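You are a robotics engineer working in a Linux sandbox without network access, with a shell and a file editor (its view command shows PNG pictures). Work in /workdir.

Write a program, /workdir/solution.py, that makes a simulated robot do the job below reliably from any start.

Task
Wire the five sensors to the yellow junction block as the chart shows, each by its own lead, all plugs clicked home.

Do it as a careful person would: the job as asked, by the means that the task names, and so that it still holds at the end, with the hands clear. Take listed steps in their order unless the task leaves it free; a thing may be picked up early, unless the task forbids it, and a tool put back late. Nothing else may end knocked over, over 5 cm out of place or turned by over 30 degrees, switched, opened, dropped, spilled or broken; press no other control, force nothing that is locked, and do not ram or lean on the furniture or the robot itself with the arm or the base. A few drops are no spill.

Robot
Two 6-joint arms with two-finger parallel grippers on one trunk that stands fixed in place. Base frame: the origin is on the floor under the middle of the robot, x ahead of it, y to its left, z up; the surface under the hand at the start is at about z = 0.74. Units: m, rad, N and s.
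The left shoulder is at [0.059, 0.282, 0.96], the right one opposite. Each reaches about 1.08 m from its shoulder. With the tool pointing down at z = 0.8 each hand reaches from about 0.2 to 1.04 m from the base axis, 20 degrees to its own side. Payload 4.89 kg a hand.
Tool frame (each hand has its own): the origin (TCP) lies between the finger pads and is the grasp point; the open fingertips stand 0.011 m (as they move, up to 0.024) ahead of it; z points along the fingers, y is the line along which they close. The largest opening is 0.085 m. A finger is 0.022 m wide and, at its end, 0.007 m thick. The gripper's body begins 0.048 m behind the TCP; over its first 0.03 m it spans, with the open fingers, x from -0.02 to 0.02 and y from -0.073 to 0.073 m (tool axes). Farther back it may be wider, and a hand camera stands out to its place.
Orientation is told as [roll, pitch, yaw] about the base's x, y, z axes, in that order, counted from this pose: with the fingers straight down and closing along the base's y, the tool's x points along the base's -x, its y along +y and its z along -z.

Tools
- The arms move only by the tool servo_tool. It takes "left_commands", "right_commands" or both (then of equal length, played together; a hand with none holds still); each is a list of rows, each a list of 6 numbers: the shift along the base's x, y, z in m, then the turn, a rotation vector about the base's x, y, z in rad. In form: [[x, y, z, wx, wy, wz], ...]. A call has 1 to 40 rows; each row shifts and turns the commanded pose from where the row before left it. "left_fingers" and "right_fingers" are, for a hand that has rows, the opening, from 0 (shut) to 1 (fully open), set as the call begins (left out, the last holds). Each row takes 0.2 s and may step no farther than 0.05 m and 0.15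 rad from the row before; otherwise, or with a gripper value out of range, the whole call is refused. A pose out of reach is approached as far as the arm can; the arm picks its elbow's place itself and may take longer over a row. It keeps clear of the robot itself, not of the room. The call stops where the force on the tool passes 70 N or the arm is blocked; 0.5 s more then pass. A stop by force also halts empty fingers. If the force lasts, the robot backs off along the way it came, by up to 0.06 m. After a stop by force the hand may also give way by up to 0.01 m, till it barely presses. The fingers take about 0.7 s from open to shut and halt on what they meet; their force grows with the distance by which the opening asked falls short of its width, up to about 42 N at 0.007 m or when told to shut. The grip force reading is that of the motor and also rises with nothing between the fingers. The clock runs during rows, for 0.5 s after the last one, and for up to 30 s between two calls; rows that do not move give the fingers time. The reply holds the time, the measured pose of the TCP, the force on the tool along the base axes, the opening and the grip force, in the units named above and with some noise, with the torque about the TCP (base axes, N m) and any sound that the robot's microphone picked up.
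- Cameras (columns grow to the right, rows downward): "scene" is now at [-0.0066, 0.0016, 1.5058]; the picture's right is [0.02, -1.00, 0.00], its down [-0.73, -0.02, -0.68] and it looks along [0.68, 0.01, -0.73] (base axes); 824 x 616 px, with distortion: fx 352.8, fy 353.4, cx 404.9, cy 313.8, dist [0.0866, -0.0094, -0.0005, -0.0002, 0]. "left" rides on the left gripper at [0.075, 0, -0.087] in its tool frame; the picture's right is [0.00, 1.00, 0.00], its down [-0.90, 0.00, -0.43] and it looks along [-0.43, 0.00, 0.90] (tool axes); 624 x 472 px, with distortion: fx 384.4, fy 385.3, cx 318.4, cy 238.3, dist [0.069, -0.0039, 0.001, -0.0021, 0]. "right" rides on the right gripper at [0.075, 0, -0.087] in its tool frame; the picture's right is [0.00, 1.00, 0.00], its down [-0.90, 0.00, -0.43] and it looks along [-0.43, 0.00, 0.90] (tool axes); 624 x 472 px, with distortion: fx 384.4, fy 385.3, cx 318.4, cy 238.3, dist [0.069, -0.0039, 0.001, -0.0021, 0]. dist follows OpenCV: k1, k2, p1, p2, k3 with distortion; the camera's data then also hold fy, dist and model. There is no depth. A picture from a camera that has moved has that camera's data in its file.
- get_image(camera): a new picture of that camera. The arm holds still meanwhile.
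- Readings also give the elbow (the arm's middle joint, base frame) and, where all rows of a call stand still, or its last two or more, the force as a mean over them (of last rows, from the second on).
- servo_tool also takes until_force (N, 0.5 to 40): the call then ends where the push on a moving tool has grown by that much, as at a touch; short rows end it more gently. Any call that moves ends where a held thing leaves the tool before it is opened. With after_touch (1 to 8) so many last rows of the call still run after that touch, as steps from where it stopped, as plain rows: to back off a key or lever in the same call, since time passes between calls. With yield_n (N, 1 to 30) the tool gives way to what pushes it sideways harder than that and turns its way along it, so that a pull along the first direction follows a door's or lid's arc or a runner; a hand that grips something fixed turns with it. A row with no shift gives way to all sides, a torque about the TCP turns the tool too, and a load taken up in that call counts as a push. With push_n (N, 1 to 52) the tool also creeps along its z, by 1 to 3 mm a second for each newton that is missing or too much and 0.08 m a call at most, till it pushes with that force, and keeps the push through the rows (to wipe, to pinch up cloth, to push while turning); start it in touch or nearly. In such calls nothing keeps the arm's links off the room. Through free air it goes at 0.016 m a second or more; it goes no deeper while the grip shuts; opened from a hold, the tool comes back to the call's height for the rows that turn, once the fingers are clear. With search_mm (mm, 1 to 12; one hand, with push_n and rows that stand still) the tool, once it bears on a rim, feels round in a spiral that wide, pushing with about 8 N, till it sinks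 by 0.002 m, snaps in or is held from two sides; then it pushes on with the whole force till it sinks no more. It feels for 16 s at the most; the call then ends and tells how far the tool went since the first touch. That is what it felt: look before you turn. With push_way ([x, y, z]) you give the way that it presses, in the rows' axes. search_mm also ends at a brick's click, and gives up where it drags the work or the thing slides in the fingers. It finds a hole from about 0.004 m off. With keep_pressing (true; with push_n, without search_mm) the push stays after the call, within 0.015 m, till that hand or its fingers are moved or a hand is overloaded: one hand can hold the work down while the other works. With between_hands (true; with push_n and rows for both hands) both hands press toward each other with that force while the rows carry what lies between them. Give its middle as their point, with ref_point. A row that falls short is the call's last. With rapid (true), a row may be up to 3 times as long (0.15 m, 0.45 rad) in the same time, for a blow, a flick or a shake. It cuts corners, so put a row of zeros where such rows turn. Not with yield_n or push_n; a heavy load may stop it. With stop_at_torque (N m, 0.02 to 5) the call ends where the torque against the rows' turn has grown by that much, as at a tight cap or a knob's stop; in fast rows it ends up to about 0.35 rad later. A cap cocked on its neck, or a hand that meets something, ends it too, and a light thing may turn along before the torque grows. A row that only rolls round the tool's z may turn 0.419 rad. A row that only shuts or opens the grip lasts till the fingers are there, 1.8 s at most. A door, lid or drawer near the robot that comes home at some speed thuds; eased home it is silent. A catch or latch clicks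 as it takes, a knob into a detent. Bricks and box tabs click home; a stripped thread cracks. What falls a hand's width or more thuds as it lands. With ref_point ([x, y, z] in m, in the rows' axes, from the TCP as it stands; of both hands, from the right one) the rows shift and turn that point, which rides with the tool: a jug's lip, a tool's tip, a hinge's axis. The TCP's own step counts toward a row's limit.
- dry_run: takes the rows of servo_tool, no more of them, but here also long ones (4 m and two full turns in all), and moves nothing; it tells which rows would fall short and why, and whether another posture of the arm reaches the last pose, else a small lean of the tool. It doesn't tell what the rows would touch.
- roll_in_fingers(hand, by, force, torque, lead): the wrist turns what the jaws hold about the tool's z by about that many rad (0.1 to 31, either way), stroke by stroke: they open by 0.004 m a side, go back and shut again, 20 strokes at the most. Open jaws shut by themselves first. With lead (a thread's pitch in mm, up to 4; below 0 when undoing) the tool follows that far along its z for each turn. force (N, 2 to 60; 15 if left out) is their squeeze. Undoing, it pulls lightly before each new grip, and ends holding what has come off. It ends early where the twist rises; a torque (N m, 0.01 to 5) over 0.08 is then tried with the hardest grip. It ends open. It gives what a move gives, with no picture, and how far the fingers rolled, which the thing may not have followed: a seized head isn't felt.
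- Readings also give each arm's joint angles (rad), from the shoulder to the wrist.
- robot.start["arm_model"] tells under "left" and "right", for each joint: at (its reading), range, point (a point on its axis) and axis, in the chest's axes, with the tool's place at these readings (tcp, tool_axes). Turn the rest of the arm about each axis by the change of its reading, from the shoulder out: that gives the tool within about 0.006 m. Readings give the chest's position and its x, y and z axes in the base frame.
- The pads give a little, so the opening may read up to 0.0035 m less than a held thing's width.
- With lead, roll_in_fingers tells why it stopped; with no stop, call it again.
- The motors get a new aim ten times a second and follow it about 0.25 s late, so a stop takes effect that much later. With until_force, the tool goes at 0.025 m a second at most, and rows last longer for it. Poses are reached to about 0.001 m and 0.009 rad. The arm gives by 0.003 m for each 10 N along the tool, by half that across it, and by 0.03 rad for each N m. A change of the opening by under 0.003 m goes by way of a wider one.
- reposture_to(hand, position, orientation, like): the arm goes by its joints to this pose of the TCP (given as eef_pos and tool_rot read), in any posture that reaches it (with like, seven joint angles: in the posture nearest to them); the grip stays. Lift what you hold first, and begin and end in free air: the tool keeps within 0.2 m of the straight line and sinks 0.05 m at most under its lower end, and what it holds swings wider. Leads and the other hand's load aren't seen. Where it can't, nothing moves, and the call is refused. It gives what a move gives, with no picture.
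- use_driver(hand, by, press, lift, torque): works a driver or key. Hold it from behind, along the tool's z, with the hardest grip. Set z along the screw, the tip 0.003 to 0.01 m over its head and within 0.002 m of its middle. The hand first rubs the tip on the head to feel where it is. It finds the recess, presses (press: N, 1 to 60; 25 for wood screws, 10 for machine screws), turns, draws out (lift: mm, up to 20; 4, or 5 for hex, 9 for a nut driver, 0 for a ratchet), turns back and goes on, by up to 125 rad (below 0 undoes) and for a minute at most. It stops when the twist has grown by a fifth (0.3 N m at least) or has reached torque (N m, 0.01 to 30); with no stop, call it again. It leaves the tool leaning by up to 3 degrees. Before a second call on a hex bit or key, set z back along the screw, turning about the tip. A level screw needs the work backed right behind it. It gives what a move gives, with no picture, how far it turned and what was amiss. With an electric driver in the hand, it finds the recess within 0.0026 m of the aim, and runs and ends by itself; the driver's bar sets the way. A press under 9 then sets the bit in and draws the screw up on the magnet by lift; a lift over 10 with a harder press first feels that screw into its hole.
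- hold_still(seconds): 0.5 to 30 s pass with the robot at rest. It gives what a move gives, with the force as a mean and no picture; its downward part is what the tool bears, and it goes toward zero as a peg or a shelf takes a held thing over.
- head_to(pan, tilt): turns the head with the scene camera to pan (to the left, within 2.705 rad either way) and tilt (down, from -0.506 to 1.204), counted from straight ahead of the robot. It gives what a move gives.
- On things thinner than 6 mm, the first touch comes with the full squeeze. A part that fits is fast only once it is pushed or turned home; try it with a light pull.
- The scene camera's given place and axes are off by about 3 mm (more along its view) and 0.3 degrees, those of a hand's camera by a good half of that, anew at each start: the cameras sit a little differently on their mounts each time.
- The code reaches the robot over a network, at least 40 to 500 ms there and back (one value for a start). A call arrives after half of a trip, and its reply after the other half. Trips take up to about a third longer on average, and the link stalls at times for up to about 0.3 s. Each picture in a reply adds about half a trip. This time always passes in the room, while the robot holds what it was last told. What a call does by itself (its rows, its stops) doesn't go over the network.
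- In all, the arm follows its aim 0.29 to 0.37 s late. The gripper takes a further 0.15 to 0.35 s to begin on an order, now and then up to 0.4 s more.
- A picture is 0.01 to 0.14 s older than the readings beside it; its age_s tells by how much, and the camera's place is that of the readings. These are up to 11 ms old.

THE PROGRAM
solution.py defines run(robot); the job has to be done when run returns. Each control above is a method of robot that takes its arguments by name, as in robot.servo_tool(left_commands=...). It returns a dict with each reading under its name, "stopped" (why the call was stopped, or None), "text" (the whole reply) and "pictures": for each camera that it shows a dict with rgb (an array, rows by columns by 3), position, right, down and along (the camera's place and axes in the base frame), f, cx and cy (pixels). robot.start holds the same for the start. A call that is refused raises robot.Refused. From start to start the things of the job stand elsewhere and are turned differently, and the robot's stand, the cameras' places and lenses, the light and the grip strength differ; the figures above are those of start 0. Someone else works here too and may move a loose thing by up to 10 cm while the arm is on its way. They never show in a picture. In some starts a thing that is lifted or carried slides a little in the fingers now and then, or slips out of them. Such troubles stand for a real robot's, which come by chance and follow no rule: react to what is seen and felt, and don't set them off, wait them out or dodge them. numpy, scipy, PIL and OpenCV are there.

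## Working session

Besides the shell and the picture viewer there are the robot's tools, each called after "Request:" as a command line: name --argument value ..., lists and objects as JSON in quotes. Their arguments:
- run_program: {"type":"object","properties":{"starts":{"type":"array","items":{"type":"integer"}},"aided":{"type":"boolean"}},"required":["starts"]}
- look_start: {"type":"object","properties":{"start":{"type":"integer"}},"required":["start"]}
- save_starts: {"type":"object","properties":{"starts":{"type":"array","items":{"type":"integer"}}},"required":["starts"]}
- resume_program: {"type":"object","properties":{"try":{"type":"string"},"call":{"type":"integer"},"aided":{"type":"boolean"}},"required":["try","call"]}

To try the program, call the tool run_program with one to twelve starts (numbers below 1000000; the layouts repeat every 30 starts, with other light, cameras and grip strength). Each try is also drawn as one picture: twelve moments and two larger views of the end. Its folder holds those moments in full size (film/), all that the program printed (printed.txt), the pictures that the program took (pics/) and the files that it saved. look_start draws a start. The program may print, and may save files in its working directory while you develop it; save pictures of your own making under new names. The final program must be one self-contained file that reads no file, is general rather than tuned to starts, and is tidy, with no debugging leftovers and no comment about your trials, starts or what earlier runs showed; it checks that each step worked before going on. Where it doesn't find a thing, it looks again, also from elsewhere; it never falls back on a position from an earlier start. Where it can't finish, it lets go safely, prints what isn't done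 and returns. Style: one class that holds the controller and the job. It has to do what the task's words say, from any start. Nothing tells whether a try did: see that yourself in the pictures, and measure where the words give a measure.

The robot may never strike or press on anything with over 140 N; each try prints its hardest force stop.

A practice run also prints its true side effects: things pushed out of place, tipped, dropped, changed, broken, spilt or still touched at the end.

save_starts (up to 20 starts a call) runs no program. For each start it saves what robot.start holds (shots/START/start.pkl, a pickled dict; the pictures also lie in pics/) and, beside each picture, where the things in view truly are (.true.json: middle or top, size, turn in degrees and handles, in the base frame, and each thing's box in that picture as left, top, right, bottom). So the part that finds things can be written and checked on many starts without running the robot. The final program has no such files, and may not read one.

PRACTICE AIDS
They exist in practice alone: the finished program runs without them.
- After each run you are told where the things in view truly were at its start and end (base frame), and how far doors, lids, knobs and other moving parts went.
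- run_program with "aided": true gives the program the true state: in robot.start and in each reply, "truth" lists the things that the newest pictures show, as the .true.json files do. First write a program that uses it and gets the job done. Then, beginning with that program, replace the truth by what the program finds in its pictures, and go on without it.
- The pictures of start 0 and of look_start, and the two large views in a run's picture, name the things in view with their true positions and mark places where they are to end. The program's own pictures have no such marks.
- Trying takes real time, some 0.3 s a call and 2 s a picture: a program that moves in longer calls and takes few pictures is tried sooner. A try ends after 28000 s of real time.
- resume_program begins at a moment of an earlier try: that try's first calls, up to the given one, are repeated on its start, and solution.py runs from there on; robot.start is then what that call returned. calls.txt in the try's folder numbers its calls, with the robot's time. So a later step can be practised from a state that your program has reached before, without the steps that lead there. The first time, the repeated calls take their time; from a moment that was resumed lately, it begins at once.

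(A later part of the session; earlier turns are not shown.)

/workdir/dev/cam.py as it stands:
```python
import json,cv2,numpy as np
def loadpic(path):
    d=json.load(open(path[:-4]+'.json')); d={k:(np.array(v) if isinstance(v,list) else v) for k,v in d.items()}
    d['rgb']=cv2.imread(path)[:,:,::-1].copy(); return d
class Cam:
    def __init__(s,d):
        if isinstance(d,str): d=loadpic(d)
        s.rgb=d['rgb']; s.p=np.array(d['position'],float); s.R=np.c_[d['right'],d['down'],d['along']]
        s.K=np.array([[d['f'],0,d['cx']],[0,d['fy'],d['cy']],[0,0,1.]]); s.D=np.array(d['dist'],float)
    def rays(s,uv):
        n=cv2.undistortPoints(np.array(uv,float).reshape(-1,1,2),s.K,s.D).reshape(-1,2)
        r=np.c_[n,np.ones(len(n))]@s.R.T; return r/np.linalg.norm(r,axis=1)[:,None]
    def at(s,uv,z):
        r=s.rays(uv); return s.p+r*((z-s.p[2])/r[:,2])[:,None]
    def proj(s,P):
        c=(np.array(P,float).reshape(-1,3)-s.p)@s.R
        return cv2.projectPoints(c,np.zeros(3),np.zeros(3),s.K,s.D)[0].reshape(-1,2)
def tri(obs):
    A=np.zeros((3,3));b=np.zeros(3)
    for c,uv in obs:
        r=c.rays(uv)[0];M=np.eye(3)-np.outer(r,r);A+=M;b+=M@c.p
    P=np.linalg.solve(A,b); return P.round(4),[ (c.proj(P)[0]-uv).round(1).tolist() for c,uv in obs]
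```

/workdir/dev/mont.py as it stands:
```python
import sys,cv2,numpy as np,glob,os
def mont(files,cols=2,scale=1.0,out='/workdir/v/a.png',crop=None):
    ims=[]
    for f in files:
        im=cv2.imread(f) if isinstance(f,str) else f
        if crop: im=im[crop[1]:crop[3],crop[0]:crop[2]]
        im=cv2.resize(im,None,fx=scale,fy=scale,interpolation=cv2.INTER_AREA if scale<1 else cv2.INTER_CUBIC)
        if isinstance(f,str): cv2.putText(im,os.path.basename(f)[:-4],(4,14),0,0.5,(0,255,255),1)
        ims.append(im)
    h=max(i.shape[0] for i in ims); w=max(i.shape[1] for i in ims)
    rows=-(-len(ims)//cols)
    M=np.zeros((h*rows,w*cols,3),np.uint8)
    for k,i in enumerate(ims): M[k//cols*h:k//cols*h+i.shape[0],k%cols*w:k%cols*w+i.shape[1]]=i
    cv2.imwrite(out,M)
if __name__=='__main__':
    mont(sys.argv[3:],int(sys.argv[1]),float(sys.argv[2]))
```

```bash
cd /workdir; sed -n '/=====/,$p' runs/008_start0/printed.txt | sed -e 's/"left joints allow[^"]*",\?//' -e 's/ q \[.*//' -e 's/; the commanded pose is now the measured one//g' -e 's/stopped in row . (left hand)://g' | grep -v "img real" | cut -c1-170 | grep -v "rows real ... \[\]"; python3 - <<'EOF'
import sys,glob; sys.path.insert(0,'dev')
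from mont import mont
mont(sorted(glob.glob('runs/008_start0/pics/*left.png'))[1:],6,1.6,crop=(250,210,390,472))
EOF
```

```text
===== 0.112 (0.003, 0, 0) 0
 t 14.4 p [0.7012, 0.1134, 0.8654] rot [-0.003, -0.609, 0.005] F [-0.4, -0.2, -0.3] T [0.05, -0.01, 0.03] w 0.015 41.5 stop None
 t 15.5 p [0.6991, 0.1129, 0.8179] rot [-0.003, -0.614, -0.002] F [-0.1, -0.3, -0.3] T [0.01, 0.02, 0.0] w 0.015 41.7 stop None
   TIP [ 2.1 -0.3  3.7]
   call 5 rows real 4.3 [ 'the left tool went since the first touch: [-0.0003, -0.0003, -0.0076]', 'heard: snap', ' it sank and bears again, or is held from two sides'] [
 t 19.8 p [0.6991, 0.1124, 0.804] rot [-0.011, -0.674, 0.002] F [0.1, 0.8, 2.1] T [0.01, -0.1, 0.0] w 0.015 41.7 stop  it sank and bears again, or is held from two sides
   TIP [ 4.7 -1.1 -9.1]
   call 20 rows real 4.5 [ 'heard: pop'] []
 t 24.5 p [0.6996, 0.1122, 0.8435] rot [-0.01, -0.672, 0.002] F [-0.3, -0.2, -1.1] T [-0.03, 0.04, 0.02] w 0.015 42.2 stop None
   TIP [ 5.1 -1.2 30.4]
===== 0.056 (0, 0.0035, 0) 0
 t 25.6 p [0.6972, 0.06, 0.8651] rot [0.002, -0.611, -0.003] F [-0.8, 0.4, 0.0] T [0.0, 0.0, -0.04] w 0.015 41.9 stop None
 t 26.7 p [0.6979, 0.0626, 0.8165] rot [0.0, -0.611, -0.002] F [-0.6, -1.1, 2.2] T [-0.03, 0.02, 0.04] w 0.015 42.2 stop None
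   TIP [0.7 5.6 2.3]
   call 5 rows real 16.5 [ 'the left tool went since the first touch: [0.0016, -0.0068, -0.0121]', 'heard: snap', ' it sank and bears again, or is held from two sides'] [
 t 44.4 p [0.6994, 0.0558, 0.8042] rot [0.009, -0.662, 0.003] F [-0.5, 1.4, 1.2] T [-0.03, -0.07, 0.04] w 0.015 42.2 stop  it sank and bears again, or is held from two si
   TIP [ 4.5 -0.7 -9.1]
   call 20 rows real 4.6 [ 'heard: pop'] []
 t 49.0 p [0.7003, 0.0555, 0.8435] rot [0.009, -0.654, 0.003] F [-0.1, -0.4, -1.2] T [0.02, -0.01, 0.03] w 0.015 42.2 stop None
   TIP [ 5. -1. 30.]
===== 0.0 (0, 0, 0) 8
 t 50.4 p [0.7028, 0.0012, 0.8662] rot [0.002, -0.47, 0.002] F [-0.6, -0.5, -0.9] T [-0.02, -0.01, 0.01] w 0.015 42.1 stop None
 t 51.5 p [0.7039, 0.001, 0.8188] rot [-0.007, -0.476, -0.001] F [0.3, -0.3, -0.3] T [0.01, 0.01, 0.0] w 0.015 41.6 stop None
   TIP [ 0.6 -0.3  2.8]
   call 5 rows real 5.2 [ 'the left tool went since the first touch: [-0.0021, -0.0012, -0.011]', 'heard: snap', ' it sank and bears again, or is held from two sides'] []
 t 56.3 p [0.7025, 0.0001, 0.8058] rot [-0.005, -0.573, 0.002] F [-4.4, 1.7, 2.3] T [0.06, -0.04, 0.03] w 0.015 41.9 stop  it sank and bears again, or is held from two si
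   TIP [ 3.6 -1.1 -9. ]
   call 20 rows real 4.6 [ 'heard: pop'] []
 t 61.0 p [0.7028, 0.0008, 0.8449] rot [-0.009, -0.572, 0.002] F [0.1, 0.9, -1.0] T [-0.02, 0.01, -0.01] w 0.015 41.7 stop None
   TIP [ 3.9 -0.6 30.1]
===== -0.056 (0, 0, 0) -8
 t 62.2 p [0.6909, -0.0559, 0.8625] rot [0.005, -0.747, -0.003] F [-1.1, -0.1, 1.0] T [-0.01, -0.01, -0.06] w 0.015 41.4 stop None
 t 63.2 p [0.6918, -0.0543, 0.8147] rot [-0.009, -0.754, 0.005] F [-0.6, 0.0, -0.2] T [-0.02, -0.01, 0.0] w 0.015 42.0 stop None
   TIP [0.8 0.4 3.3]
   call 5 rows real 8.1 [ 'the left tool went since the first touch: [0.0028, -0.0015, -0.0145]', 'heard: snap', ' it sank and bears again, or is held from two sides'] []
 t 71.9 p [0.6946, -0.0558, 0.7987] rot [-0.005, -0.913, 0.003] F [0.9, -0.2, 1.1] T [0.04, 0.0, 0.04] w 0.015 41.7 stop  it sank and bears again, or is held from two sid
   TIP [ 9.8 -1.  -8.7]
   call 20 rows real 4.4 [ 'heard: pop'] []
 t 76.5 p [0.6946, -0.0556, 0.8379] rot [-0.005, -0.911, 0.003] F [0.0, 0.1, -0.1] T [-0.01, 0.04, -0.01] w 0.015 41.7 stop None
   TIP [ 9.8 -0.8 30.5]
===== -0.112 (0.002, 0, 0) 15
 t 78.3 p [0.7113, -0.1117, 0.8672] rot [0.004, -0.347, -0.001] F [0.2, 0.4, -0.3] T [-0.03, -0.01, 0.02] w 0.015 41.7 stop None
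 t 79.4 p [0.7122, -0.1103, 0.8207] rot [-0.005, -0.354, 0.002] F [-0.9, 0.3, -0.5] T [-0.02, 0.01, 0.01] w 0.015 41.4 stop None
   TIP [3.3 0.5 3.8]
   call 5 rows real 8.9 [ 'the left tool went since the first touch: [0.0075, -0.0007, -0.011]', ' it sank and bears again, or is held from two sides'] []
 t 89.9 p [0.72, -0.1114, 0.8041] rot [-0.024, -0.456, 0.002] F [0.6, 0.4, 1.5] T [0.02, 0.04, 0.01] w 0.0143 41.6 stop  it sank and bears again, or is held from two side
   TIP [ 15.8  -1.5 -12.1]
 t 94.6 p [0.7205, -0.111, 0.8434] rot [-0.024, -0.456, 0.002] F [0.0, -0.6, -0.2] T [-0.01, 0.05, -0.01] w 0.0143 42.2 stop None
   TIP [16.3 -1.1 27.2]
```

View /workdir/v/a.png

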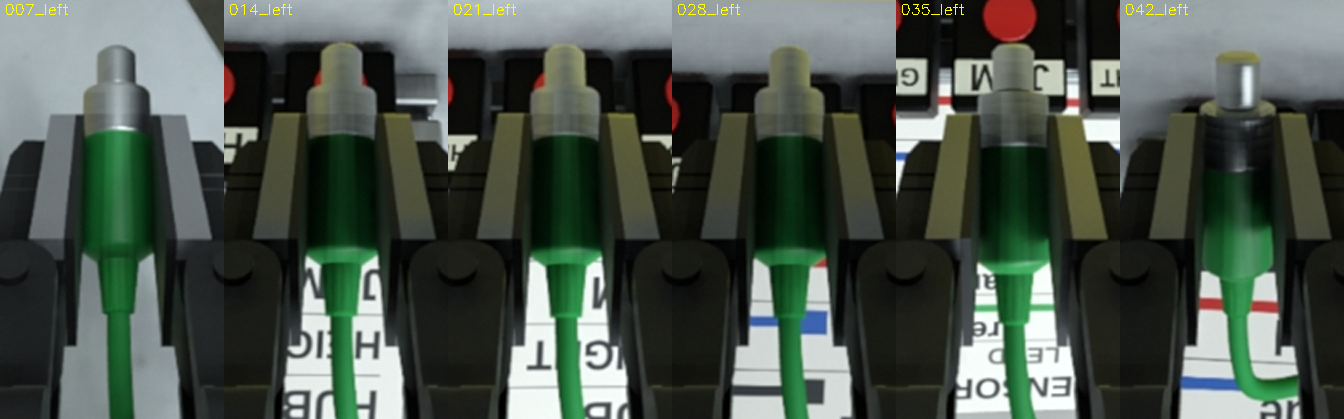

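```bash
cd /workdir/dev; cat > col.py <<'EOF'
import json,pickle,numpy as np,cv2
from cam import *
S={}
for s in list(range(34))+[60,61]:
    st=pickle.load(open(f'../shots/{s}/start.pkl','rb'))
    for h in ('left','right','scene'):
        c=Cam(st['pictures'][h]); im=cv2.GaussianBlur(c.rgb.astype(np.float32),(0,0),0.7)
        f=im.reshape(-1,3)[::7]; mx=f.max(1); grey=f[((mx-f.min(1))<0.25*mx)&(mx>0.6*np.percentile(mx,90))]
        w=np.median(grey,0)
        if h!='scene': S.setdefault('white',[]).append(w)
        for t in json.load(open(f'../shots/{s}/pics/000_{h}.true.json'))['things']:
            if 'plug' not in t['name'] or h=='scene': continue
            y=np.radians(t['yaw']+90); d=np.array([np.cos(y),np.sin(y),0]); 
            if d[1]*t['centre'][1]>0 and abs(t['centre'][1])>0.15: d=-d
            elif abs(t['centre'][1])<=0.15: continue
            u,v=c.proj(np.array(t['centre'])-d*0.007)[0]
            if 3<u<620 and 3<v<280:
                p=im[int(round(v)),int(round(u))]/w
                hsv=cv2.cvtColor(p.reshape(1,1,3).astype(np.float32),cv2.COLOR_RGB2HSV)[0,0]
                S.setdefault(t['name'],[]).append(hsv)
        if h!='scene':
            hsv=cv2.cvtColor((im/w).astype(np.float32),cv2.COLOR_RGB2HSV); m=(hsv[...,0]>42)&(hsv[...,0]<75)&(hsv[...,1]>0.6)
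            if m.sum()>2000: S.setdefault('yellow',[]).append(np.median(hsv[m],0))
for k,v in S.items():
    v=np.array(v)
    if k.startswith('red'): v[:,0]=(v[:,0]+180)%360-180
    print(k,len(v)); print(np.percentile(v,[0,5,50,95,100],axis=0).T.round(2))
for s in (0,5,8,15,27,24,3):
    st=pickle.load(open(f'../shots/{s}/start.pkl','rb')); print(s,[ (st[h+'_eef_pos'],st[h+'_tool_rot']) for h in ('left','right')],st['head pan, tilt'])
c=Cam('../shots/0/pics/000_scene.png'); print(c.at([(160,359),(667,367),(590,222)],0.74)); print(c.at([(645,530),(560,330)],0.0)); print(c.at([(400,520)],0.85),c.at([(400,520)],0.96))
EOF
python3 col.py
```

```text
white 72
[[ 97.82 109.38 136.56 178.15 222.77]
 [107.52 111.39 137.99 180.88 222.32]
 [105.26 113.2  135.6  177.78 212.84]]
green plug 40
[[130.96 131.24 132.97 135.01 135.59]
 [  0.45   0.54   0.6    0.67   0.69]
 [  0.72   0.78   0.89   1.02   1.05]]
red plug 49
[[0.68 0.86 1.53 2.21 2.48]
 [0.59 0.63 0.73 0.81 0.83]
 [0.97 1.01 1.12 1.27 1.38]]
yellow 71
[[53.36 53.66 54.32 55.62 60.01]
 [ 0.78  0.82  0.9   0.94  0.97]
 [ 1.14  1.25  1.44  1.6   1.64]]
blue plug 52
[[218.54 219.12 220.35 221.17 221.97]
 [  0.56   0.57   0.65   0.74   0.76]
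 [  0.87   0.9    1.05   1.14   1.15]]
orange plug 36
[[21.84 21.99 23.67 25.08 25.89]
 [ 0.66  0.72  0.81  0.86  0.87]
 [ 1.15  1.24  1.5   1.62  1.65]]
black plug 19
[[1.3000e+00 6.0900e+00 2.5057e+02 3.4538e+02 3.5169e+02]
 [1.0000e-02 2.0000e-02 3.0000e-02 1.2000e-01 2.1000e-01]
 [2.1000e-01 2.2000e-01 3.2000e-01 5.3000e-01 5.3000e-01]]
0 [([0.627, 0.2809, 1.0659], [0.0, 0.0, 0.0]), ([0.5327, -0.1742, 1.0085], [0.0, 0.0, 0.0])] [0.021, 0.826]
5 [([0.543, 0.1398, 1.0695], [0.0, 0.0, 0.001]), ([0.5535, -0.2813, 1.0657], [0.0, 0.0, 0.0])] [-0.115, 0.796]
8 [([0.5955, 0.2071, 1.0325], [0.0, 0.0, 0.0]), ([0.6998, -0.3569, 1.0157], [-0.004, -0.002, 0.001])] [-0.115, 0.843]
15 [([0.5771, 0.2823, 1.0717], [0.0, 0.0, 0.002]), ([0.6935, -0.3073, 1.0008], [0.0, 0.0, 0.0])] [0.01, 0.801]
27 [([0.6415, 0.2199, 1.0545], [0.0, 0.0, 0.0]), ([0.6125, -0.2599, 1.0008], [0.0, 0.0, 0.0])] [-0.18, 0.853]
24 [([0.5993, 0.4759, 0.992], [0.0, 0.0, 0.0]), ([0.5594, -0.0357, 1.058], [0.0, 0.0, 0.0])] [0.134, 0.855]
3 [([0.5597, 0.3069, 1.0789], [0.0, 0.0, 0.0]), ([0.5514, -0.1011, 1.0617], [0.0, 0.0, 0.0])] [0.166, 0.901]
[[ 0.53030408  0.63853297  0.74      ]
 [ 0.53312708 -0.64264096  0.74      ]
 [ 1.18272055 -0.66852273  0.74      ]]
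[[ 0.35012502 -0.85036582  0.        ]
 [ 1.28041457 -0.8234561   0.        ]]
[[0.14581602 0.0126427  0.85      ]] [[0.12025066 0.01079046 0.96      ]]
```

```bash
mkdir -p /workdir/src; cd /workdir/src; cat > 00_head.py <<'EOF'
"""Wire five sensors to the yellow junction block as the chart shows.

A plug lies flat and a socket faces up, so each plug is gripped at a slant and tipped
upright in the air. The first plug of a lead goes into its sensor, and on the way there
the other plug is laid down on a free spot, from where it is taken to its port.
"""
import itertools
from types import SimpleNamespace as Record

import cv2
import numpy as np
from scipy import ndimage
from scipy.optimize import least_squares, linear_sum_assignment
from scipy.spatial import cKDTree
from scipy.spatial.transform import Rotation

HANDS = ("left", "right")
UP = np.array([0.0, 0.0, 1.0])
HAND_DOWN = np.diag([-1.0, 1.0, -1.0])

# The hand, in its tool frame.
FULL_OPENING = 0.085
PAD_CORNER = np.array([-0.011, 0.0, 0.0235])
CAMERA_PLACE = np.array([0.075, 0.0, -0.0877])
CAMERA_AXES = np.array([[0.0, 1.0, 0.0], [-0.903, 0.0, -0.43], [-0.43, 0.0, 0.903]]).T

# A plug, along its axis from the seam between the coloured body and the metal collar.
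PLUG_RADIUS, NOSE_RADIUS, CABLE_RADIUS = 0.0075, 0.0045, 0.0022
TIP, SHOULDER, BODY_END, SLEEVE_END = 0.0225, 0.012, -0.025, -0.0345

# The block and the sensors.
SOCKETS, SOCKET_PITCH, BLOCK_HEIGHT, SENSOR_HEIGHT = 5, 0.056, 0.030, 0.061
HOLE_RADIUS, RING_RADIUS = 0.0048, 0.0094

HUES = {"red": 1.5, "orange": 23.5, "yellow": 54.5, "green": 133.0, "blue": 220.0}
LEADS = ("green", "orange", "black", "blue", "red")


class Trouble(Exception):
    """A step did not work out."""


def unit(v):
    v = np.asarray(v, float)
    return v / np.maximum(np.linalg.norm(v, axis=-1, keepdims=True), 1e-12)


def dot(a, b):
    return np.sum(a * b, axis=-1)


def level(angle):
    """The horizontal unit vector at this angle from the base's x."""
    angle = np.asarray(angle, float)
    return np.stack([np.cos(angle), np.sin(angle), np.zeros_like(angle)], -1)


def bearing(v):
    return np.arctan2(v[..., 1], v[..., 0])


def wrapped(angle):
    return (angle + np.pi) % (2 * np.pi) - np.pi


def axes_from(z, x):
    """Axes (as columns) with this z, and with x as near to the given one as it can be."""
    z = unit(z)
    x = unit(x - z * dot(x, z)[..., None])
    z = np.broadcast_to(z, x.shape)
    return np.stack([x, np.cross(z, x), z], -1)


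def turn_between(first, second):
    return Rotation.from_matrix(second @ first.T).as_rotvec()


def grid(*values):
    """All combinations of the values, as one flat array for each."""
    return [g.ravel() for g in np.meshgrid(*values, indexing="ij")]


def box(centre, half, axes=np.eye(3)):
    return Record(centre=np.asarray(centre, float), half=np.asarray(half, float), axes=axes)


def distance_to_box(points, solid):
    beyond = np.abs((points - solid.centre) @ solid.axes) - solid.half
    return np.linalg.norm(np.maximum(beyond, 0), axis=-1) + np.minimum(beyond.max(-1), 0)


def hand_balls(opening):
    """Balls (x, y, z, radius) that cover the hand; the first twelve are the fingertips."""
    pad = opening / 2
    tips = [(x, y * (pad + 0.0065), z, 0.0065) for x in (-0.005, 0.005) for y in (-1, 1) for z in (0.017, 0.006, -0.005)]
    links = [(0, pad + 0.018, -0.016, 0.013), (0, pad * 0.8 + 0.035, -0.033, 0.009), (0, pad * 0.5 + 0.047, -0.049, 0.009),
             (0, pad * 0.2 + 0.057, -0.065, 0.010), (0, 0.018, -0.068, 0.021), (0, 0.022, -0.088, 0.022)]
    links += [(x, pad * share + 0.006, z, 0.011) for x in (-0.009, 0.009) for share, z in ((1, -0.024), (0.6, -0.044))]
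    body = [(0, 0, z, 0.041) for z in (-0.122, -0.16, -0.2, -0.242, -0.265)]
    body += [(-0.040, 0, -0.092, 0.021), (-0.040, 0, -0.108, 0.021), (0.081, 0, -0.097, 0.021), (0.052, 0, -0.114, 0.009)]
    return np.array(tips + [(x, side * y, z, r) for x, y, z, r in links for side in (-1, 1)] + body)


EOF
cat > 10_pictures.py <<'EOF'
def project(view, points):
    """The pixels at which a view shows points of the base frame."""
    local = (np.asarray(points, float) - view.place) @ view.axes
    depth = np.maximum(local[..., 2], 1e-3)
    x, y = np.clip(local[..., 0] / depth, -2, 2), np.clip(local[..., 1] / depth, -2, 2)
    k1, k2, p1, p2, k3 = view.dist
    r2 = np.minimum(x * x + y * y, 3.0)
    gain = 1 + r2 * (k1 + r2 * (k2 + r2 * k3))
    u = x * gain + 2 * p1 * x * y + p2 * (r2 + 2 * x * x)
    v = y * gain + p1 * (r2 + 2 * y * y) + 2 * p2 * x * y
    return np.stack([u, v], -1) * view.lens[[0, 1], [0, 1]] + view.lens[:2, 2]


def rays(view, pixels):
    pixels = np.asarray(pixels, float)
    flat = cv2.undistortPoints(pixels.reshape(-1, 1, 2), view.lens, view.dist).reshape(-1, 2)
    return unit(np.c_[flat, np.ones(len(flat))] @ view.axes.T).reshape(pixels.shape[:-1] + (3,))


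def at_height(view, pixels, z):
    way = rays(view, pixels)
    return view.place + way * ((z - view.place[2]) / np.minimum(way[..., 2], -1e-3))[..., None]


def meeting_point(sightings):
    """The point nearest to the rays of (view, pixel) pairs."""
    across = [np.eye(3) - np.outer(way, way) for way in (rays(view, pixel) for view, pixel in sightings)]
    return np.linalg.solve(sum(across), sum(a @ view.place for a, (view, _) in zip(across, sightings)))


def sample(view, layer, points):
    """What a layer of a view shows at points of the base frame; zero outside the picture."""
    pixels = project(view, points).astype(np.float32)
    flat = np.zeros((-(-pixels[..., 0].size // 1024) * 1024, 2), np.float32)
    flat[:pixels[..., 0].size] = pixels.reshape(-1, 2)
    values = cv2.remap(layer, flat.reshape(-1, 1024, 2), None, cv2.INTER_LINEAR)
    return values.reshape((len(flat),) + layer.shape[2:])[:pixels[..., 0].size].reshape(pixels.shape[:-1] + layer.shape[2:])


def sheet(centre, down, right, half_down, half_right, step):
    """A regular array of points on a plane, to draw a view on."""
    rows, columns = (np.arange(-round(half / step), round(half / step) + 1) * step for half in (half_down, half_right))
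    return centre + rows[:, None, None] * down + columns[None, :, None] * right


def balanced(rgb, white=None):
    """The picture scaled so that its grey surfaces are (1, 1, 1), and that scale."""
    image = cv2.GaussianBlur(rgb.astype(np.float32), (0, 0), 0.6)
    if white is None:
        some = image[::3, ::3].reshape(-1, 3)
        top = some.max(1)
        plain = top - some.min(1) < 0.27 * top
        white = np.median(some[plain & (top > 0.55 * np.percentile(top[plain], 90))], 0)
    return image / white, white


def colour_layer(view, colour):
    """For each pixel, from 0 to 1, how surely it has this colour."""
    if colour not in view.layers:
        hue, saturation, value = cv2.split(cv2.cvtColor(view.image, cv2.COLOR_RGB2HSV))
        if colour == "black":
            share = np.clip((0.62 - value) / 0.24, 0, 1) * np.clip((0.16 - saturation * value) / 0.06, 0, 1)
        else:
            width = 14 if colour in ("red", "orange", "yellow") else 36
            near = np.clip((width - np.abs((hue - HUES[colour] + 180) % 360 - 180)) / (0.4 * width), 0, 1)
            share = near * np.clip((saturation - 0.2) / 0.32, 0, 1) * np.clip((saturation * value - 0.05) / 0.06, 0, 1)
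        view.layers[colour] = (share * view.clear).astype(np.float32)
    return view.layers[colour]


def blobs(mask, least):
    """The pixels (column, row) of each connected patch of a mask, largest first."""
    count, labels, stats, _ = cv2.connectedComponentsWithStats(mask.astype(np.uint8))
    order = sorted((k for k in range(1, count) if stats[k, 4] >= least), key=lambda k: -stats[k, 4])
    return [np.argwhere(labels == k)[:, ::-1].astype(float) for k in order]


def long_axis(points):
    middle = points.mean(0)
    return middle, np.linalg.eigh(np.cov((points - middle).T))[1][:, -1]


EOF
cat > 30_arm.py <<'EOF'
class Wiring:
    """The controller of the two arms, and the job."""

    def __init__(self, robot):
        self.robot = robot
        self.reading = robot.start
        self.arms = {hand: self.arm_geometry(hand) for hand in HANDS}
        self.aim = {hand: self.pose(hand) for hand in HANDS}
        self.opening = {hand: FULL_OPENING for hand in HANDS}
        self.mount = {hand: np.zeros(6) for hand in HANDS}
        self.table = 0.74
        self.centre = np.array([0.66, 0.0, self.table])
        self.axes = np.eye(3)
        self.solids = []
        self.sockets = {}
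        self.plugged = {}

    # ---------------------------------------------------------------- the arms' geometry

    def arm_geometry(self, hand):
        model = self.reading["arm_model"][hand]
        point, axis = np.array(model["point"]), np.array(model["axis"])
        tcp, pointing, side = np.array(model["tcp"]), np.array(model["tool_axes"])[2], axis[1]
        wrist = tcp + pointing * dot(point[5] - tcp, pointing)

        def in_plane(v):
            return np.linalg.norm(v - side * dot(v, side))

        return Record(base=point[0] + self.reading["chest position"], offset=dot(wrist - point[0], side),
                      upper=in_plane(point[3] - point[1]), fore=in_plane(point[4] - point[3]),
                      link=in_plane(wrist - point[4]), tool=np.linalg.norm(tcp - wrist), range=np.array(model["range"]))

    def posture(self, hand, place, axes):
        """The arm's angles and links at tool poses, and how far (m) each pose is within reach."""
        arm, z = self.arms[hand], axes[..., 2]
        wrist = place - arm.tool * z
        span = wrist - arm.base
        heading = bearing(span) - np.arcsin(np.clip(arm.offset / np.hypot(span[..., 0], span[..., 1]), -1, 1))
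        out, side = level(heading), level(heading + np.pi / 2)
        link = unit(np.cross(z, side))
        hinge = wrist - arm.link * link
        ahead, high = dot(hinge - arm.base, out), (hinge - arm.base)[..., 2]
        stretch = np.hypot(ahead, high)
        bend = np.arccos(np.clip((stretch ** 2 - arm.upper ** 2 - arm.fore ** 2) / (2 * arm.upper * arm.fore), -1, 1))
        lean = np.arctan2(ahead, high) - np.arctan2(arm.fore * np.sin(bend), arm.upper + arm.fore * np.cos(bend))
        elbow = arm.base + arm.upper * (np.sin(lean)[..., None] * out + np.cos(lean)[..., None] * UP)
        rise, swing = np.arctan2(link[..., 2], dot(link, out)), np.arcsin(np.clip(dot(z, side), -1, 1))
        twist = np.arctan2(-dot(axes[..., 0], np.cross(z, link)), -dot(axes[..., 0], link))
        spare = np.minimum.reduce([arm.range[6, 1] - np.abs(twist), arm.range[3, 1] - bend - 0.2, 1.35 - np.abs(swing),
                                   lean - arm.range[1, 0] - 0.6, 1.9 - np.abs(rise), 1.7 - np.abs(heading)])
        inward = arm.offset * side
        balls = [((wrist + hinge) / 2, 0.042), (hinge + 0.2 * inward, 0.048), (hinge - 0.5 * inward, 0.045)]
        balls += [(hinge - inward + share * (elbow - hinge), 0.048) for share in (0, 0.15, 0.3, 0.5, 0.75)]
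        return Record(angles=np.stack([heading, rise, swing, twist], -1),
                      reach=np.minimum(arm.upper + arm.fore - stretch, 0.15 * spare),
                      centres=np.stack([c for c, _ in balls], -2), radii=np.array([r for _, r in balls]))

    @staticmethod
    def axes_at(angles):
        heading, rise, swing, twist = (angles[..., k, None] for k in range(4))
        side = level(heading[..., 0] + np.pi / 2)
        link = np.cos(rise) * level(heading[..., 0]) + np.sin(rise) * UP
        z = np.cos(swing) * np.cross(side, link) + np.sin(swing) * side
        return axes_from(z, -np.cos(twist) * link - np.sin(twist) * np.cross(z, link))

    def body(self, hand, place, axes, opening):
        """Balls that cover hand and forearm at tool poses: centres, radii, and the reach to spare."""
        balls, arm = hand_balls(opening), self.posture(hand, place, axes)
        centres = place[..., None, :] + np.einsum("...ij,kj->...ki", axes, balls[:, :3])
        return np.concatenate([centres, arm.centres], -2), np.r_[balls[:, 3], arm.radii], arm.reach

    def room(self, hand, place, axes, opening=None, without=None):
        """For tool poses: the reach to spare and the gap to the nearest thing (fingertips may touch the table)."""
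        centres, radii, reach = self.body(hand, place, axes, self.opening[hand] if opening is None else opening)
        gaps = centres[..., 2] - self.table
        gaps[..., :12] += 0.02
        gaps = np.minimum(gaps, 0.8 - np.abs(centres[..., 1] - self.centre[1]))
        gaps = np.minimum(gaps, distance_to_box(centres, box([0, 0, 0.6], [0.15, 0.5, 0.36])))
        for solid in self.solids + [self.standing_plug(key) for key in self.plugged if key != without]:
            gaps = np.minimum(gaps, distance_to_box(centres, solid))
        other = HANDS[hand == "left"]
        others, other_radii, _ = self.body(other, *self.aim[other], self.opening[other])
        for centre, radius in zip(others[12::3], other_radii[12::3]):
            gaps = np.minimum(gaps, np.linalg.norm(centres - centre, axis=-1) - radius - 0.04)
        return reach, (gaps - radii).min(-1)

    def standing_plug(self, key):
        top = SHOULDER - SLEEVE_END
        return box(self.sockets[key] + UP * top / 2, [0.006, 0.006, top / 2], self.axes)

    # ---------------------------------------------------------------- moving

    def pose(self, hand):
        turn = Rotation.from_euler("xyz", self.reading[hand + "_tool_rot"]).as_matrix()
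        return np.array(self.reading[hand + "_eef_pos"], float), turn @ HAND_DOWN

    def force(self, hand):
        return np.array(self.reading[hand + "_wrist_force"], float)

    def heard(self, sound):
        return any(line.startswith("heard") and sound in line for line in self.reading["text"].splitlines())

    def send(self, hand, rows, **options):
        """Play rows; tell whether they ran to their end."""
        for first in range(0, len(rows), 40):
            part = np.array(rows[first:first + 40], float)
            options.update({hand + "_commands": part.tolist(), hand + "_fingers": self.opening[hand] / FULL_OPENING})
            try:
                self.reading = self.robot.servo_tool(**options)
            except self.robot.Refused as refusal:
                raise Trouble(f"a move was refused ({refusal})") from None
            place, axes = self.aim[hand]
            for row in part:
                place, axes = place + row[:3], Rotation.from_rotvec(row[3:]).as_matrix() @ axes
            cut_short = self.reading["stopped"] or "short by" in self.reading["text"] or "push_n" in options
            self.aim[hand] = self.pose(hand) if cut_short else (place, axes)
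            if self.reading["stopped"]:
                return False
        return True

    def follow(self, hand, poses, step=0.03, rest=0, **options):
        """Go through poses on straight lines, then rest for some rows."""
        rows, (place, axes) = [], self.aim[hand]
        for next_place, next_axes in poses:
            shift, turn = next_place - place, turn_between(axes, next_axes)
            count = max(1, int(np.ceil(max(np.linalg.norm(shift) / step, np.linalg.norm(turn) / 0.14) - 1e-6)))
            rows += [np.r_[shift, turn] / count] * count
            place, axes = next_place, next_axes
        return self.send(hand, rows + [np.zeros(6)] * rest, **options)

    def shift(self, hand, by, **options):
        place, axes = self.aim[hand]
        return self.follow(hand, [(place + by, axes)], **options)

    def set_fingers(self, hand, opening, rows=5):
        self.opening[hand] = opening
        self.send(hand, [np.zeros(6)] * rows)

    def path(self, hand, start, goal, lift=0.0, step=0.03):
        """Poses from start to goal, on a line or an arch, with the wrist turning within its range."""
        first, last = (self.posture(hand, *pose).angles for pose in (start, goal))
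        top = max(start[0][2], goal[0][2]) + lift
        corners = [start[0], goal[0]]
        if lift:
            corners[1:1] = [np.r_[start[0][:2], top], np.r_[goal[0][:2], top]]
        poses = []
        for k, (here, there) in enumerate(zip(corners, corners[1:])):
            turning = not lift or k == 1
            turn = np.linalg.norm(turn_between(start[1], goal[1])) + 0.3 * np.abs(last - first).max() if turning else 0
            count = int(max(np.linalg.norm(there - here) / step, turn / 0.14)) + 1
            for share in np.arange(1, count + 1) / count:
                axes = self.axes_at(first + share * (last - first)) if turning else (start, None, goal)[k][1]
                poses.append((here + share * (there - here), axes))
        return poses

    def safe_path(self, hand, start, goal, step=0.03, without=None):
        """The lowest path that stays in reach and clear of things."""
        best, best_merit = None, 0.0
        ends = self.room(hand, *(np.array(part) for part in zip(start, goal)), without=without)
        middle = np.r_[(start[0][:2] + goal[0][:2]) / 2 - 0.12 * unit(goal[0] - self.arms[hand].base)[:2],
                       max(start[0][2], goal[0][2], self.table + 0.24)]
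        angles = (self.posture(hand, *start).angles + self.posture(hand, *goal).angles) / 2
        detour = (middle, self.axes_at(angles))
        options = [self.path(hand, start, goal, lift, step) for lift in (0.0, 0.01, 0.05, 0.1, 0.16)]
        options.append(self.path(hand, start, detour, 0.01, step) + self.path(hand, detour, goal, 0.01, step))
        for poses in options:
            places, axes = (np.array(part) for part in zip(*poses))
            reach, gap = self.room(hand, places, axes, without=without)
            from_ends = [np.linalg.norm(places - end[0], axis=1) for end in (start, goal)]
            wanted = np.minimum.reduce([np.full(len(poses), 0.05)] + [0.8 * e + 0.3 * d for e, d in zip(ends[1], from_ends)])
            merit = min((gap - wanted).min() + 0.05, 0.05 + 5 * (reach.min() - min(0.004, ends[0].min() - 0.001)))
            if merit >= 0.05:
                return poses
            if merit > best_merit and gap.min() > min(0.004, ends[1].min() - 0.001) and reach.min() > -0.003:
                best, best_merit = poses, merit
        return best

    def travel(self, hand, place, axes, step=0.035, rest=1):
        poses = self.safe_path(hand, self.aim[hand], (place, axes), step)
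        if poses is None:
            raise Trouble(f"no clear way for the {hand} hand")
        if not self.follow(hand, poses, step=step, rest=rest):
            raise Trouble(f"the {hand} hand was stopped: {self.reading['stopped']}")

    def park(self, hand):
        place = np.array([0.42, 0.5 * np.sign(self.arms[hand].base[1]), self.table + 0.36])
        if np.linalg.norm(self.aim[hand][0] - place) > 0.02:
            self.travel(hand, place, HAND_DOWN, step=0.045, rest=0)

    def make_way_for(self, hand):
        self.park(HANDS[hand == "left"])

    # ---------------------------------------------------------------- looking

    def view_of(self, camera, picture):
        lens = np.array([[picture["f"], 0, picture["cx"]], [0, picture.get("fy", picture["f"]), picture["cy"]], [0, 0, 1.0]])
        axes = Rotation.from_matrix(np.c_[picture["right"], picture["down"], picture["along"]]).as_matrix()
        view = Record(camera=camera, lens=lens, dist=np.array(picture.get("dist", np.zeros(5)), float), layers={},
                      given=(np.array(picture["position"], float), axes), rgb=picture["rgb"])
        view.image, view.white = balanced(picture["rgb"])
        self.place_view(view, self.mount.get(camera, np.zeros(6)))
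        hidden = np.zeros(view.image.shape[:2], np.uint8)
        for hand in HANDS:
            centres, radii, _ = self.body(hand, *self.pose(hand), self.reading[hand + "_width"])
            depths = (centres - view.place) @ view.axes[:, 2]
            sizes = picture["f"] * (radii + 0.003) / np.maximum(depths, 1e-3)
            for pixel, size, depth in zip(project(view, centres), sizes, depths):
                if depth > 0.055:
                    cv2.circle(hidden, (int(pixel[0]), int(pixel[1])), int(size) + 2, 1, -1)
        view.clear = (1 - hidden).astype(np.float32)
        return view

    @staticmethod
    def place_view(view, mount):
        """Set a view's pose from the given one and the way its camera sits on the mount."""
        place, axes = view.given
        view.place, view.axes = place + axes @ mount[:3], axes @ Rotation.from_rotvec(mount[3:]).as_matrix()

    def picture(self, camera):
        reply = self.robot.get_image(camera=camera)
        if "left_eef_pos" in reply:
            self.reading = reply
        return self.view_of(camera, reply["pictures"][camera])

    def viewpoint(self, hand, target, distance, along=-UP, downward=None, raised=0.12):
        """The best pose to see a target from about this way, with the picture's down toward a bearing."""
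        tilt, toward, roll = grid(np.radians(np.arange(0, 81, 8)), np.radians(np.arange(0, 360, 20)), np.radians(np.arange(0, 360, 15)))
        ways = np.sin(tilt)[:, None] * level(toward) - np.cos(tilt)[:, None] * UP
        off = np.arccos(np.clip(ways @ unit(along), -1, 1))
        ways, roll, off = (a[off < 0.8] for a in (ways, roll, off))
        down = axes_from(ways, level(roll))[..., 0]
        sight = ways * np.cos(raised) + down * np.sin(raised)
        axes = axes_from(sight, np.cross(down, ways)) @ CAMERA_AXES.T
        places = target - distance * ways - axes @ CAMERA_PLACE
        cost = off + (0.5 * np.abs(wrapped(roll - downward)) if downward is not None else 0)
        cost = cost + 0.1 * np.abs(self.posture(hand, places, axes).angles - self.posture(hand, *self.aim[hand]).angles).sum(-1)
        order = np.argsort(cost)[:1500]
        reach, gap = self.room(hand, places[order], axes[order])
        lowest = (places[order] + axes[order] @ PAD_CORNER)[:, 2] - self.table
        good = order[(reach > 0.015) & (gap > 0.04) & (lowest > 0.03)]
        return (cost[good[0]], places[good[0]], axes[good[0]]) if len(good) else None

    def look_at(self, target, distance, hand=None, **wishes):
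        """Take a picture of a spot with the given hand, or else with the one on its side."""
        if hand is None:
            hand = HANDS[target[1] < 0]
        self.make_way_for(hand)
        if self.opening[hand] > 0:
            self.opening[hand] = FULL_OPENING
        for farther in (0.0, 0.06, 0.12):
            found = self.viewpoint(hand, target, distance + farther, **wishes)
            if found:
                self.travel(hand, *found[1:], step=0.045, rest=2)
                return self.picture(hand)
        raise Trouble("a spot is out of sight")

    def local(self, ahead, left, up=0.0):
        """A point given from the foot of the block's middle port, along the block's axes."""
        return self.centre + self.axes @ [ahead, left, up]

EOF
cat > ../dev/t_survey.py <<'EOF'
    def find_block(self):
        view=self.picture('scene')
        px=blobs(colour_layer(view,'yellow')>0.5,100)[0]
        mid,way=long_axis(at_height(view,px,self.table+0.02))
        way=way*np.sign(way[1]); way[2]=0
        self.axes=axes_from(UP,np.cross(way,UP)); self.centre=np.r_[mid[:2],self.table]+0.008*self.axes[:,0]
        self.solids=[box(self.local(0.06,0,0.03),[0.11,0.17,0.04],self.axes),box(self.local(0.4,0,0.15),[0.12,0.35,0.15],self.axes)]
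        return view
def run(robot):
    import pickle
    w=Wiring(robot)
    for h in HANDS:
        ps=w.posture(h,*w.pose(h)); print(w.arms[h],ps.angles,ps.reach,robot.start[h+'_joint angles'], np.abs(w.axes_at(ps.angles)-w.pose(h)[1]).max())
    for h in HANDS: w.park(h)
    V=[w.find_block()]
    print(w.centre,w.axes[0])
    for h in HANDS:
        s=1 if h=='left' else -1
        V.append(w.look_at(w.local(0.07,0,0.04),0.27,h,along=[0.7,0,-1],downward=0))
        V.append(w.look_at(w.local(0.38,0,0.12),0.46,h,along=[1,-0.2*s,-0.7],downward=0))
        V.append(w.look_at(w.local(0.07,0,0.04),0.27,h,downward=s*1.57,raised=0.0))
        V.append(w.look_at(w.local(0.07,0,0.04),0.27,h,downward=-s*1.4,raised=0.0))
        V.append(w.look_at(w.local(0.06,s*0.29,0.0),0.42,h,downward=-s*1.57))
        print(h,w.pose(h)[0]-w.aim[h][0])
    pickle.dump((V,w.centre,w.axes,robot.start.get('truth')),open('views.pkl','wb'))
EOF
cat 00_head.py 10_pictures.py 30_arm.py ../dev/t_survey.py > ../solution.py
```

```text
(no output)
```

Request:
run_program --starts '[5,18,13,24]'

```text
start 5: the program ran to its end; ended at 56 s after 24 calls; force stops 0; side effects: none; picture: runs/009_start5/film.png
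truly, at the start (base frame, m): green lead middle [0.672, 0.23, 0.743]; green plug middle [0.676, 0.102, 0.747], turned -168.0 degrees; green plug middle [0.723, 0.112, 0.747], turned 13.0 degrees; orange lead middle [0.916, -0.437, 0.743]; orange plug middle [0.87, -0.317, 0.747], turned 11.0 degrees; orange plug middle [0.917, -0.308, 0.747], turned 11.0 degrees; black lead middle [0.906, 0.249, 0.743]; black plug middle [0.864, 0.128, 0.747], turned 171.0 degrees; black plug middle [0.912, 0.121, 0.747], turned -8.0 degrees; blue lead middle [0.679, -0.466, 0.743]; blue plug middle [0.732, -0.349, 0.747], turned -35.0 degrees; blue plug middle [0.772, -0.377, 0.747], turned 145.0 degrees; red lead middle [0.793, 0.234, 0.743]; red plug middle [0.766, 0.108, 0.747], turned 179.0 degrees; red plug middle [0.814, 0.107, 0.747], turned -1.0 degrees
truly, at the end (base frame, m): green lead middle [0.672, 0.23, 0.743]; green plug middle [0.676, 0.102, 0.747], turned -168.0 degrees; green plug middle [0.723, 0.112, 0.747], turned 13.0 degrees; orange lead middle [0.916, -0.437, 0.743]; orange plug middle [0.87, -0.317, 0.747], turned 11.0 degrees; orange plug middle [0.917, -0.308, 0.747], turned 11.0 degrees; black lead middle [0.906, 0.249, 0.743]; black plug middle [0.864, 0.128, 0.747], turned 171.0 degrees; black plug middle [0.912, 0.121, 0.747], turned -8.0 degrees; blue lead middle [0.679, -0.466, 0.743]; blue plug middle [0.732, -0.349, 0.747], turned -35.0 degrees; blue plug middle [0.772, -0.377, 0.747], turned 145.0 degrees; red lead middle [0.793, 0.234, 0.743]; red plug middle [0.766, 0.108, 0.747], turned 179.0 degrees; red plug middle [0.814, 0.107, 0.747], turned -1.0 degrees
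namespace(base=array([0.06  , 0.42  , 0.9601]), offset=np.float64(-0.13400826632227206), upper=np.float64(0.4250233005209654), fore=np.float64(0.39190996117623045), link=np.float64(0.10000569820546971), tool=np.float64(0.24203722178334702), range=array([[-2.96706,  2.96706],
       [-1.65806,  1.95477],
       [ 0.     ,  0.     ],
       [ 0.03491,  2.86234],
       [-1.15192,  4.76475],
       [-2.96706,  2.96706],
       [-3.05433,  3.05433]])) [-0.28332138  0.          0.         -0.28432138] 0.1568370757190759 [0.283, 0.133, 0.0, 1.618, 1.751, 1.571, 0.283] 2.220446049250313e-16
namespace(base=array([ 0.06  , -0.42  ,  0.9601]), offset=np.float64(0.13406204), upper=np.float64(0.425026502695449), fore=np.float64(0.39199399210416125), link=np.float64(0.09999878278168663), tool=np.float64(0.2421), range=array([[-2.96706,  2.96706],
       [-1.65806,  1.95477],
       [ 0.     ,  0.     ],
       [ 0.03491,  2.86234],
       [-1.15192,  4.76475],
       [-2.96706,  2.96706],
       [-3.05433,  3.05433]])) [0.00938585 0.         0.         0.00938585] 0.13769011439740206 [0.009, 0.024, 0.0, 1.745, 1.77, 1.571, 0.009] 5.0306980803327406e-17
[ 0.76528165 -0.09764367  0.74      ] [0.99999606 0.00280701 0.        ]
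left [-0.00054104  0.00165249  0.00049425]
right [-0.00096738  0.00077169  0.00054863]

start 18: the program ran to its end; ended at 53 s after 24 calls; force stops 0; side effects: none; picture: runs/009_start18/film.png
truly, at the start (base frame, m): green lead middle [0.476, 0.303, 0.744]; green plug middle [0.426, 0.184, 0.747], turned 168.0 degrees; green plug middle [0.473, 0.175, 0.747], turned 170.0 degrees; orange lead middle [0.702, -0.403, 0.743]; orange plug middle [0.681, -0.276, 0.747], turned -1.0 degrees; orange plug middle [0.729, -0.277, 0.747], turned -1.0 degrees; black lead middle [0.677, 0.318, 0.743]; black plug middle [0.649, 0.193, 0.747], turned 178.0 degrees; black plug middle [0.697, 0.191, 0.747], turned -2.0 degrees; blue lead middle [0.389, -0.292, 0.74]; blue plug middle [0.428, -0.169, 0.747], turned -29.0 degrees; blue plug middle [0.47, -0.193, 0.747], turned -29.0 degrees; red lead middle [0.514, 0.283, 0.745]; red plug middle [0.55, 0.16, 0.747], turned 25.0 degrees; red plug middle [0.592, 0.181, 0.747], turned 27.0 degrees; wiring chart middle [0.886, 0.052, 0.873], turned -89.0 degrees
truly, at the end (base frame, m): green lead middle [0.476, 0.303, 0.744]; green plug middle [0.426, 0.184, 0.747], turned 168.0 degrees; green plug middle [0.473, 0.175, 0.747], turned 170.0 degrees; orange lead middle [0.702, -0.403, 0.743]; orange plug middle [0.681, -0.276, 0.747], turned -1.0 degrees; orange plug middle [0.729, -0.277, 0.747], turned -1.0 degrees; black lead middle [0.677, 0.318, 0.743]; black plug middle [0.649, 0.193, 0.747], turned 178.0 degrees; black plug middle [0.697, 0.191, 0.747], turned -2.0 degrees; blue lead middle [0.389, -0.292, 0.74]; blue plug middle [0.428, -0.169, 0.747], turned -29.0 degrees; blue plug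 middle [0.47, -0.193, 0.747], turned -29.0 degrees; red lead middle [0.514, 0.283, 0.745]; red plug middle [0.55, 0.16, 0.747], turned 25.0 degrees; red plug middle [0.592, 0.181, 0.747], turned 27.0 degrees
namespace(base=array([0.0599, 0.42  , 0.96  ]), offset=np.float64(-0.1340426763649227), upper=np.float64(0.42496035021424394), fore=np.float64(0.3920615370454882), link=np.float64(0.09998776235186613), tool=np.float64(0.2420220057314288), range=array([[-2.96706,  2.96706],
       [-1.65806,  1.95477],
       [ 0.     ,  0.     ],
       [ 0.03491,  2.86234],
       [-1.15192,  4.76475],
       [-2.96706,  2.96706],
       [-3.05433,  3.05433]])) [-0.06527654  0.          0.         -0.06727654] 0.1489573175900648 [0.066, 0.126, 0.0, 1.67, 1.796, 1.571, 0.066] 1.7997756063259374e-16
namespace(base=array([ 0.0599, -0.42  ,  0.96  ]), offset=np.float64(0.13397809378212527), upper=np.float64(0.42500605440314293), fore=np.float64(0.3920241566564137), link=np.float64(0.0999956468754062), tool=np.float64(0.24201147605028667), range=array([[-2.96706,  2.96706],
       [-1.65806,  1.95477],
       [ 0.     ,  0.     ],
       [ 0.03491,  2.86234],
       [-1.15192,  4.76475],
       [-2.96706,  2.96706],
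       [-3.05433,  3.05433]])) [-0.07411463  0.          0.         -0.07411463] 0.183844917721617 [-0.075, 0.246, 0.0, 1.436, 1.682, 1.571, -0.075] 1.387778780781446e-17
[ 0.57224086 -0.05048318  0.74      ] [ 0.99999349 -0.00360742  0.        ]
left [ 0.00170568 -0.00129212 -0.00195137]
right [-0.00328662  0.00232559  0.00084863]

start 13: the program ran to its end; ended at 57 s after 24 calls; force stops 0; side effects: none; picture: runs/009_start13/film.png
truly, at the start (base frame, m): green lead middle [0.742, 0.417, 0.743]; green plug middle [0.654, 0.324, 0.747], turned 147.0 degrees; green plug middle [0.695, 0.298, 0.747], turned -32.0 degrees; orange lead middle [0.81, -0.251, 0.743]; orange plug middle [0.848, -0.128, 0.747], turned -28.0 degrees; orange plug middle [0.891, -0.151, 0.747], turned -28.0 degrees; black lead middle [0.848, 0.303, 0.743]; black plug middle [0.82, 0.178, 0.747], turned 179.0 degrees; black plug middle [0.868, 0.177, 0.747], turned -1.0 degrees; blue lead middle [0.685, -0.307, 0.743]; blue plug middle [0.681, -0.178, 0.747], turned -9.0 degrees; blue plug middle [0.729, -0.186, 0.747], turned 171.0 degrees; red lead middle [0.839, 0.387, 0.745]; red plug middle [0.794, 0.266, 0.747], turned 171.0 degrees; red plug middle [0.842, 0.259, 0.747], turned 169.0 degrees
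truly, at the end (base frame, m): green lead middle [0.742, 0.417, 0.743]; green plug middle [0.654, 0.324, 0.747], turned 147.0 degrees; green plug middle [0.695, 0.298, 0.747], turned -32.0 degrees; orange lead middle [0.81, -0.251, 0.743]; orange plug middle [0.848, -0.128, 0.747], turned -28.0 degrees; orange plug middle [0.891, -0.151, 0.747], turned -28.0 degrees; black lead middle [0.848, 0.303, 0.743]; black plug middle [0.82, 0.178, 0.747], turned 179.0 degrees; black plug middle [0.868, 0.177, 0.747], turned -1.0 degrees; blue lead middle [0.685, -0.307, 0.743]; blue plug middle [0.681, -0.178, 0.747], turned -9.0 degrees; blue plug middle [0.729, -0.186, 0.747], turned 171.0 degrees; red lead middle [0.839, 0.387, 0.745]; red plug middle [0.794, 0.266, 0.747], turned 171.0 degrees; red plug middle [0.842, 0.259, 0.747], turned 169.0 degrees; wiring chart middle [1.103, 0.026, 0.873], turned -90.0 degrees
namespace(base=array([0.0599, 0.42  , 0.9599]), offset=np.float64(-0.1339521459717868), upper=np.float64(0.42501927313651894), fore=np.float64(0.3920140250251686), link=np.float64(0.09997589227229656), tool=np.float64(0.2420188257312222), range=array([[-2.96706,  2.96706],
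       [-1.65806,  1.95477],
       [ 0.     ,  0.     ],
       [ 0.03491,  2.86234],
       [-1.15192,  4.76475],
       [-2.96706,  2.96706],
       [-3.05433,  3.05433]])) [0.03967344 0.         0.         0.03967344] 0.1692090443278735 [-0.04, 0.222, 0.0, 1.534, 1.756, 1.571, -0.04] 2.775557561562892e-17
namespace(base=array([ 0.0599, -0.42  ,  0.9599]), offset=np.float64(0.13401408501838713), upper=np.float64(0.4250335108195214), fore=np.float64(0.3919258062475713), link=np.float64(0.1000642492146592), tool=np.float64(0.2420903412104517), range=array([[-2.96706,  2.96706],
       [-1.65806,  1.95477],
       [ 0.     ,  0.     ],
       [ 0.03491,  2.86234],
       [-1.15192,  4.76475],
       [-2.96706,  2.96706],
       [-3.05433,  3.05433]])) [0.26216879 0.         0.         0.26216879] 0.15986433158066446 [0.262, 0.103, 0.0, 1.597, 1.7, 1.571, 0.262] 5.551115123125783e-17
[0.77390593 0.06270319 0.74      ] [0.99995293 0.00970218 0.        ]
left [ 0.00078326 -0.00196816 -0.00035137]
right [ 0.00191052 -0.00207397 -0.00025137]

start 24: the program ran to its end; ended at 52 s after 24 calls; force stops 0; side effects: none; picture: runs/009_start24/film.png
truly, at the start (base frame, m): green lead middle [0.471, 0.348, 0.743]; green plug middle [0.47, 0.22, 0.747], turned -170.0 degrees; green plug middle [0.518, 0.229, 0.747], turned 11.0 degrees; orange lead middle [0.692, -0.253, 0.743]; orange plug middle [0.705, -0.125, 0.747], turned -16.0 degrees; orange plug middle [0.751, -0.139, 0.747], turned -16.0 degrees; black lead middle [0.697, 0.447, 0.744]; black plug middle [0.712, 0.323, 0.747], turned 20.0 degrees; black plug middle [0.762, 0.331, 0.747], turned 18.0 degrees; blue lead middle [0.617, -0.247, 0.743]; blue plug middle [0.601, -0.12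, 0.747], turned -3.0 degrees; blue plug middle [0.649, -0.123, 0.747], turned 176.0 degrees; red lead middle [0.635, 0.434, 0.744]; red plug middle [0.607, 0.309, 0.747], turned 178.0 degrees; red plug middle [0.656, 0.307, 0.747], turned -1.0 degrees
truly, at the end (base frame, m): green lead middle [0.471, 0.348, 0.743]; green plug middle [0.47, 0.22, 0.747], turned -170.0 degrees; green plug middle [0.518, 0.229, 0.747], turned 11.0 degrees; orange lead middle [0.692, -0.253, 0.743]; orange plug middle [0.705, -0.125, 0.747], turned -16.0 degrees; orange plug middle [0.751, -0.139, 0.747], turned -16.0 degrees; black lead middle [0.697, 0.447, 0.744]; black plug middle [0.712, 0.323, 0.747], turned 20.0 degrees; black plug middle [0.762, 0.331, 0.747], turned 18.0 degrees; blue lead middle [0.617, -0.247, 0.743]; blue plug middle [0.601, -0.12, 0.747], turned -3.0 degrees; blue plug middle [0.649, -0.123, 0.747], turned 176.0 degrees; red lead middle [0.635, 0.434, 0.744]; red plug middle [0.607, 0.309, 0.747], turned 178.0 degrees; red plug middle [0.656, 0.307, 0.747], turned -1.0 degrees; wiring chart middle [0.945, 0.123, 0.873], turned -77.0 degrees
namespace(base=array([0.0601, 0.42  , 0.96  ]), offset=np.float64(-0.13407355), upper=np.float64(0.4250330056194275), fore=np.float64(0.39197099374172334), link=np.float64(0.10004383386134906), tool=np.float64(0.242), range=array([[-2.96706,  2.96706],
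       [-1.65806,  1.95477],
       [ 0.     ,  0.     ],
       [ 0.03491,  2.86234],
       [-1.15192,  4.76475],
       [-2.96706,  2.96706],
       [-3.05433,  3.05433]])) [0.3532238 0.        0.        0.3532238] 0.12809447010521788 [-0.353, 0.147, 0.0, 1.808, 1.955, 1.571, -0.353] 5.551115123125783e-17
namespace(base=array([ 0.0601, -0.42  ,  0.96  ]), offset=np.float64(0.13405774016357402), upper=np.float64(0.42504078057505695), fore=np.float64(0.39203612773850166), link=np.float64(0.10007219120080353), tool=np.float64(0.24206776051691745), range=array([[-2.96706,  2.96706],
       [-1.65806,  1.95477],
       [ 0.     ,  0.     ],
       [ 0.03491,  2.86234],
       [-1.15192,  4.76475],
       [-2.96706,  2.96706],
       [-3.05433,  3.05433]])) [0.44157058 0.         0.         0.44157058] 0.18500529657498274 [0.442, 0.309, 0.0, 1.429, 1.738, 1.571, 0.442] 1.6653345369377348e-16
[0.62597164 0.10015212 0.74      ] [9.99999502e-01 9.97971616e-04 0.00000000e+00]
left [ 0.00153898 -0.00175284  0.00114863]
right [ 0.0032178   0.00116836 -0.00035137]
```

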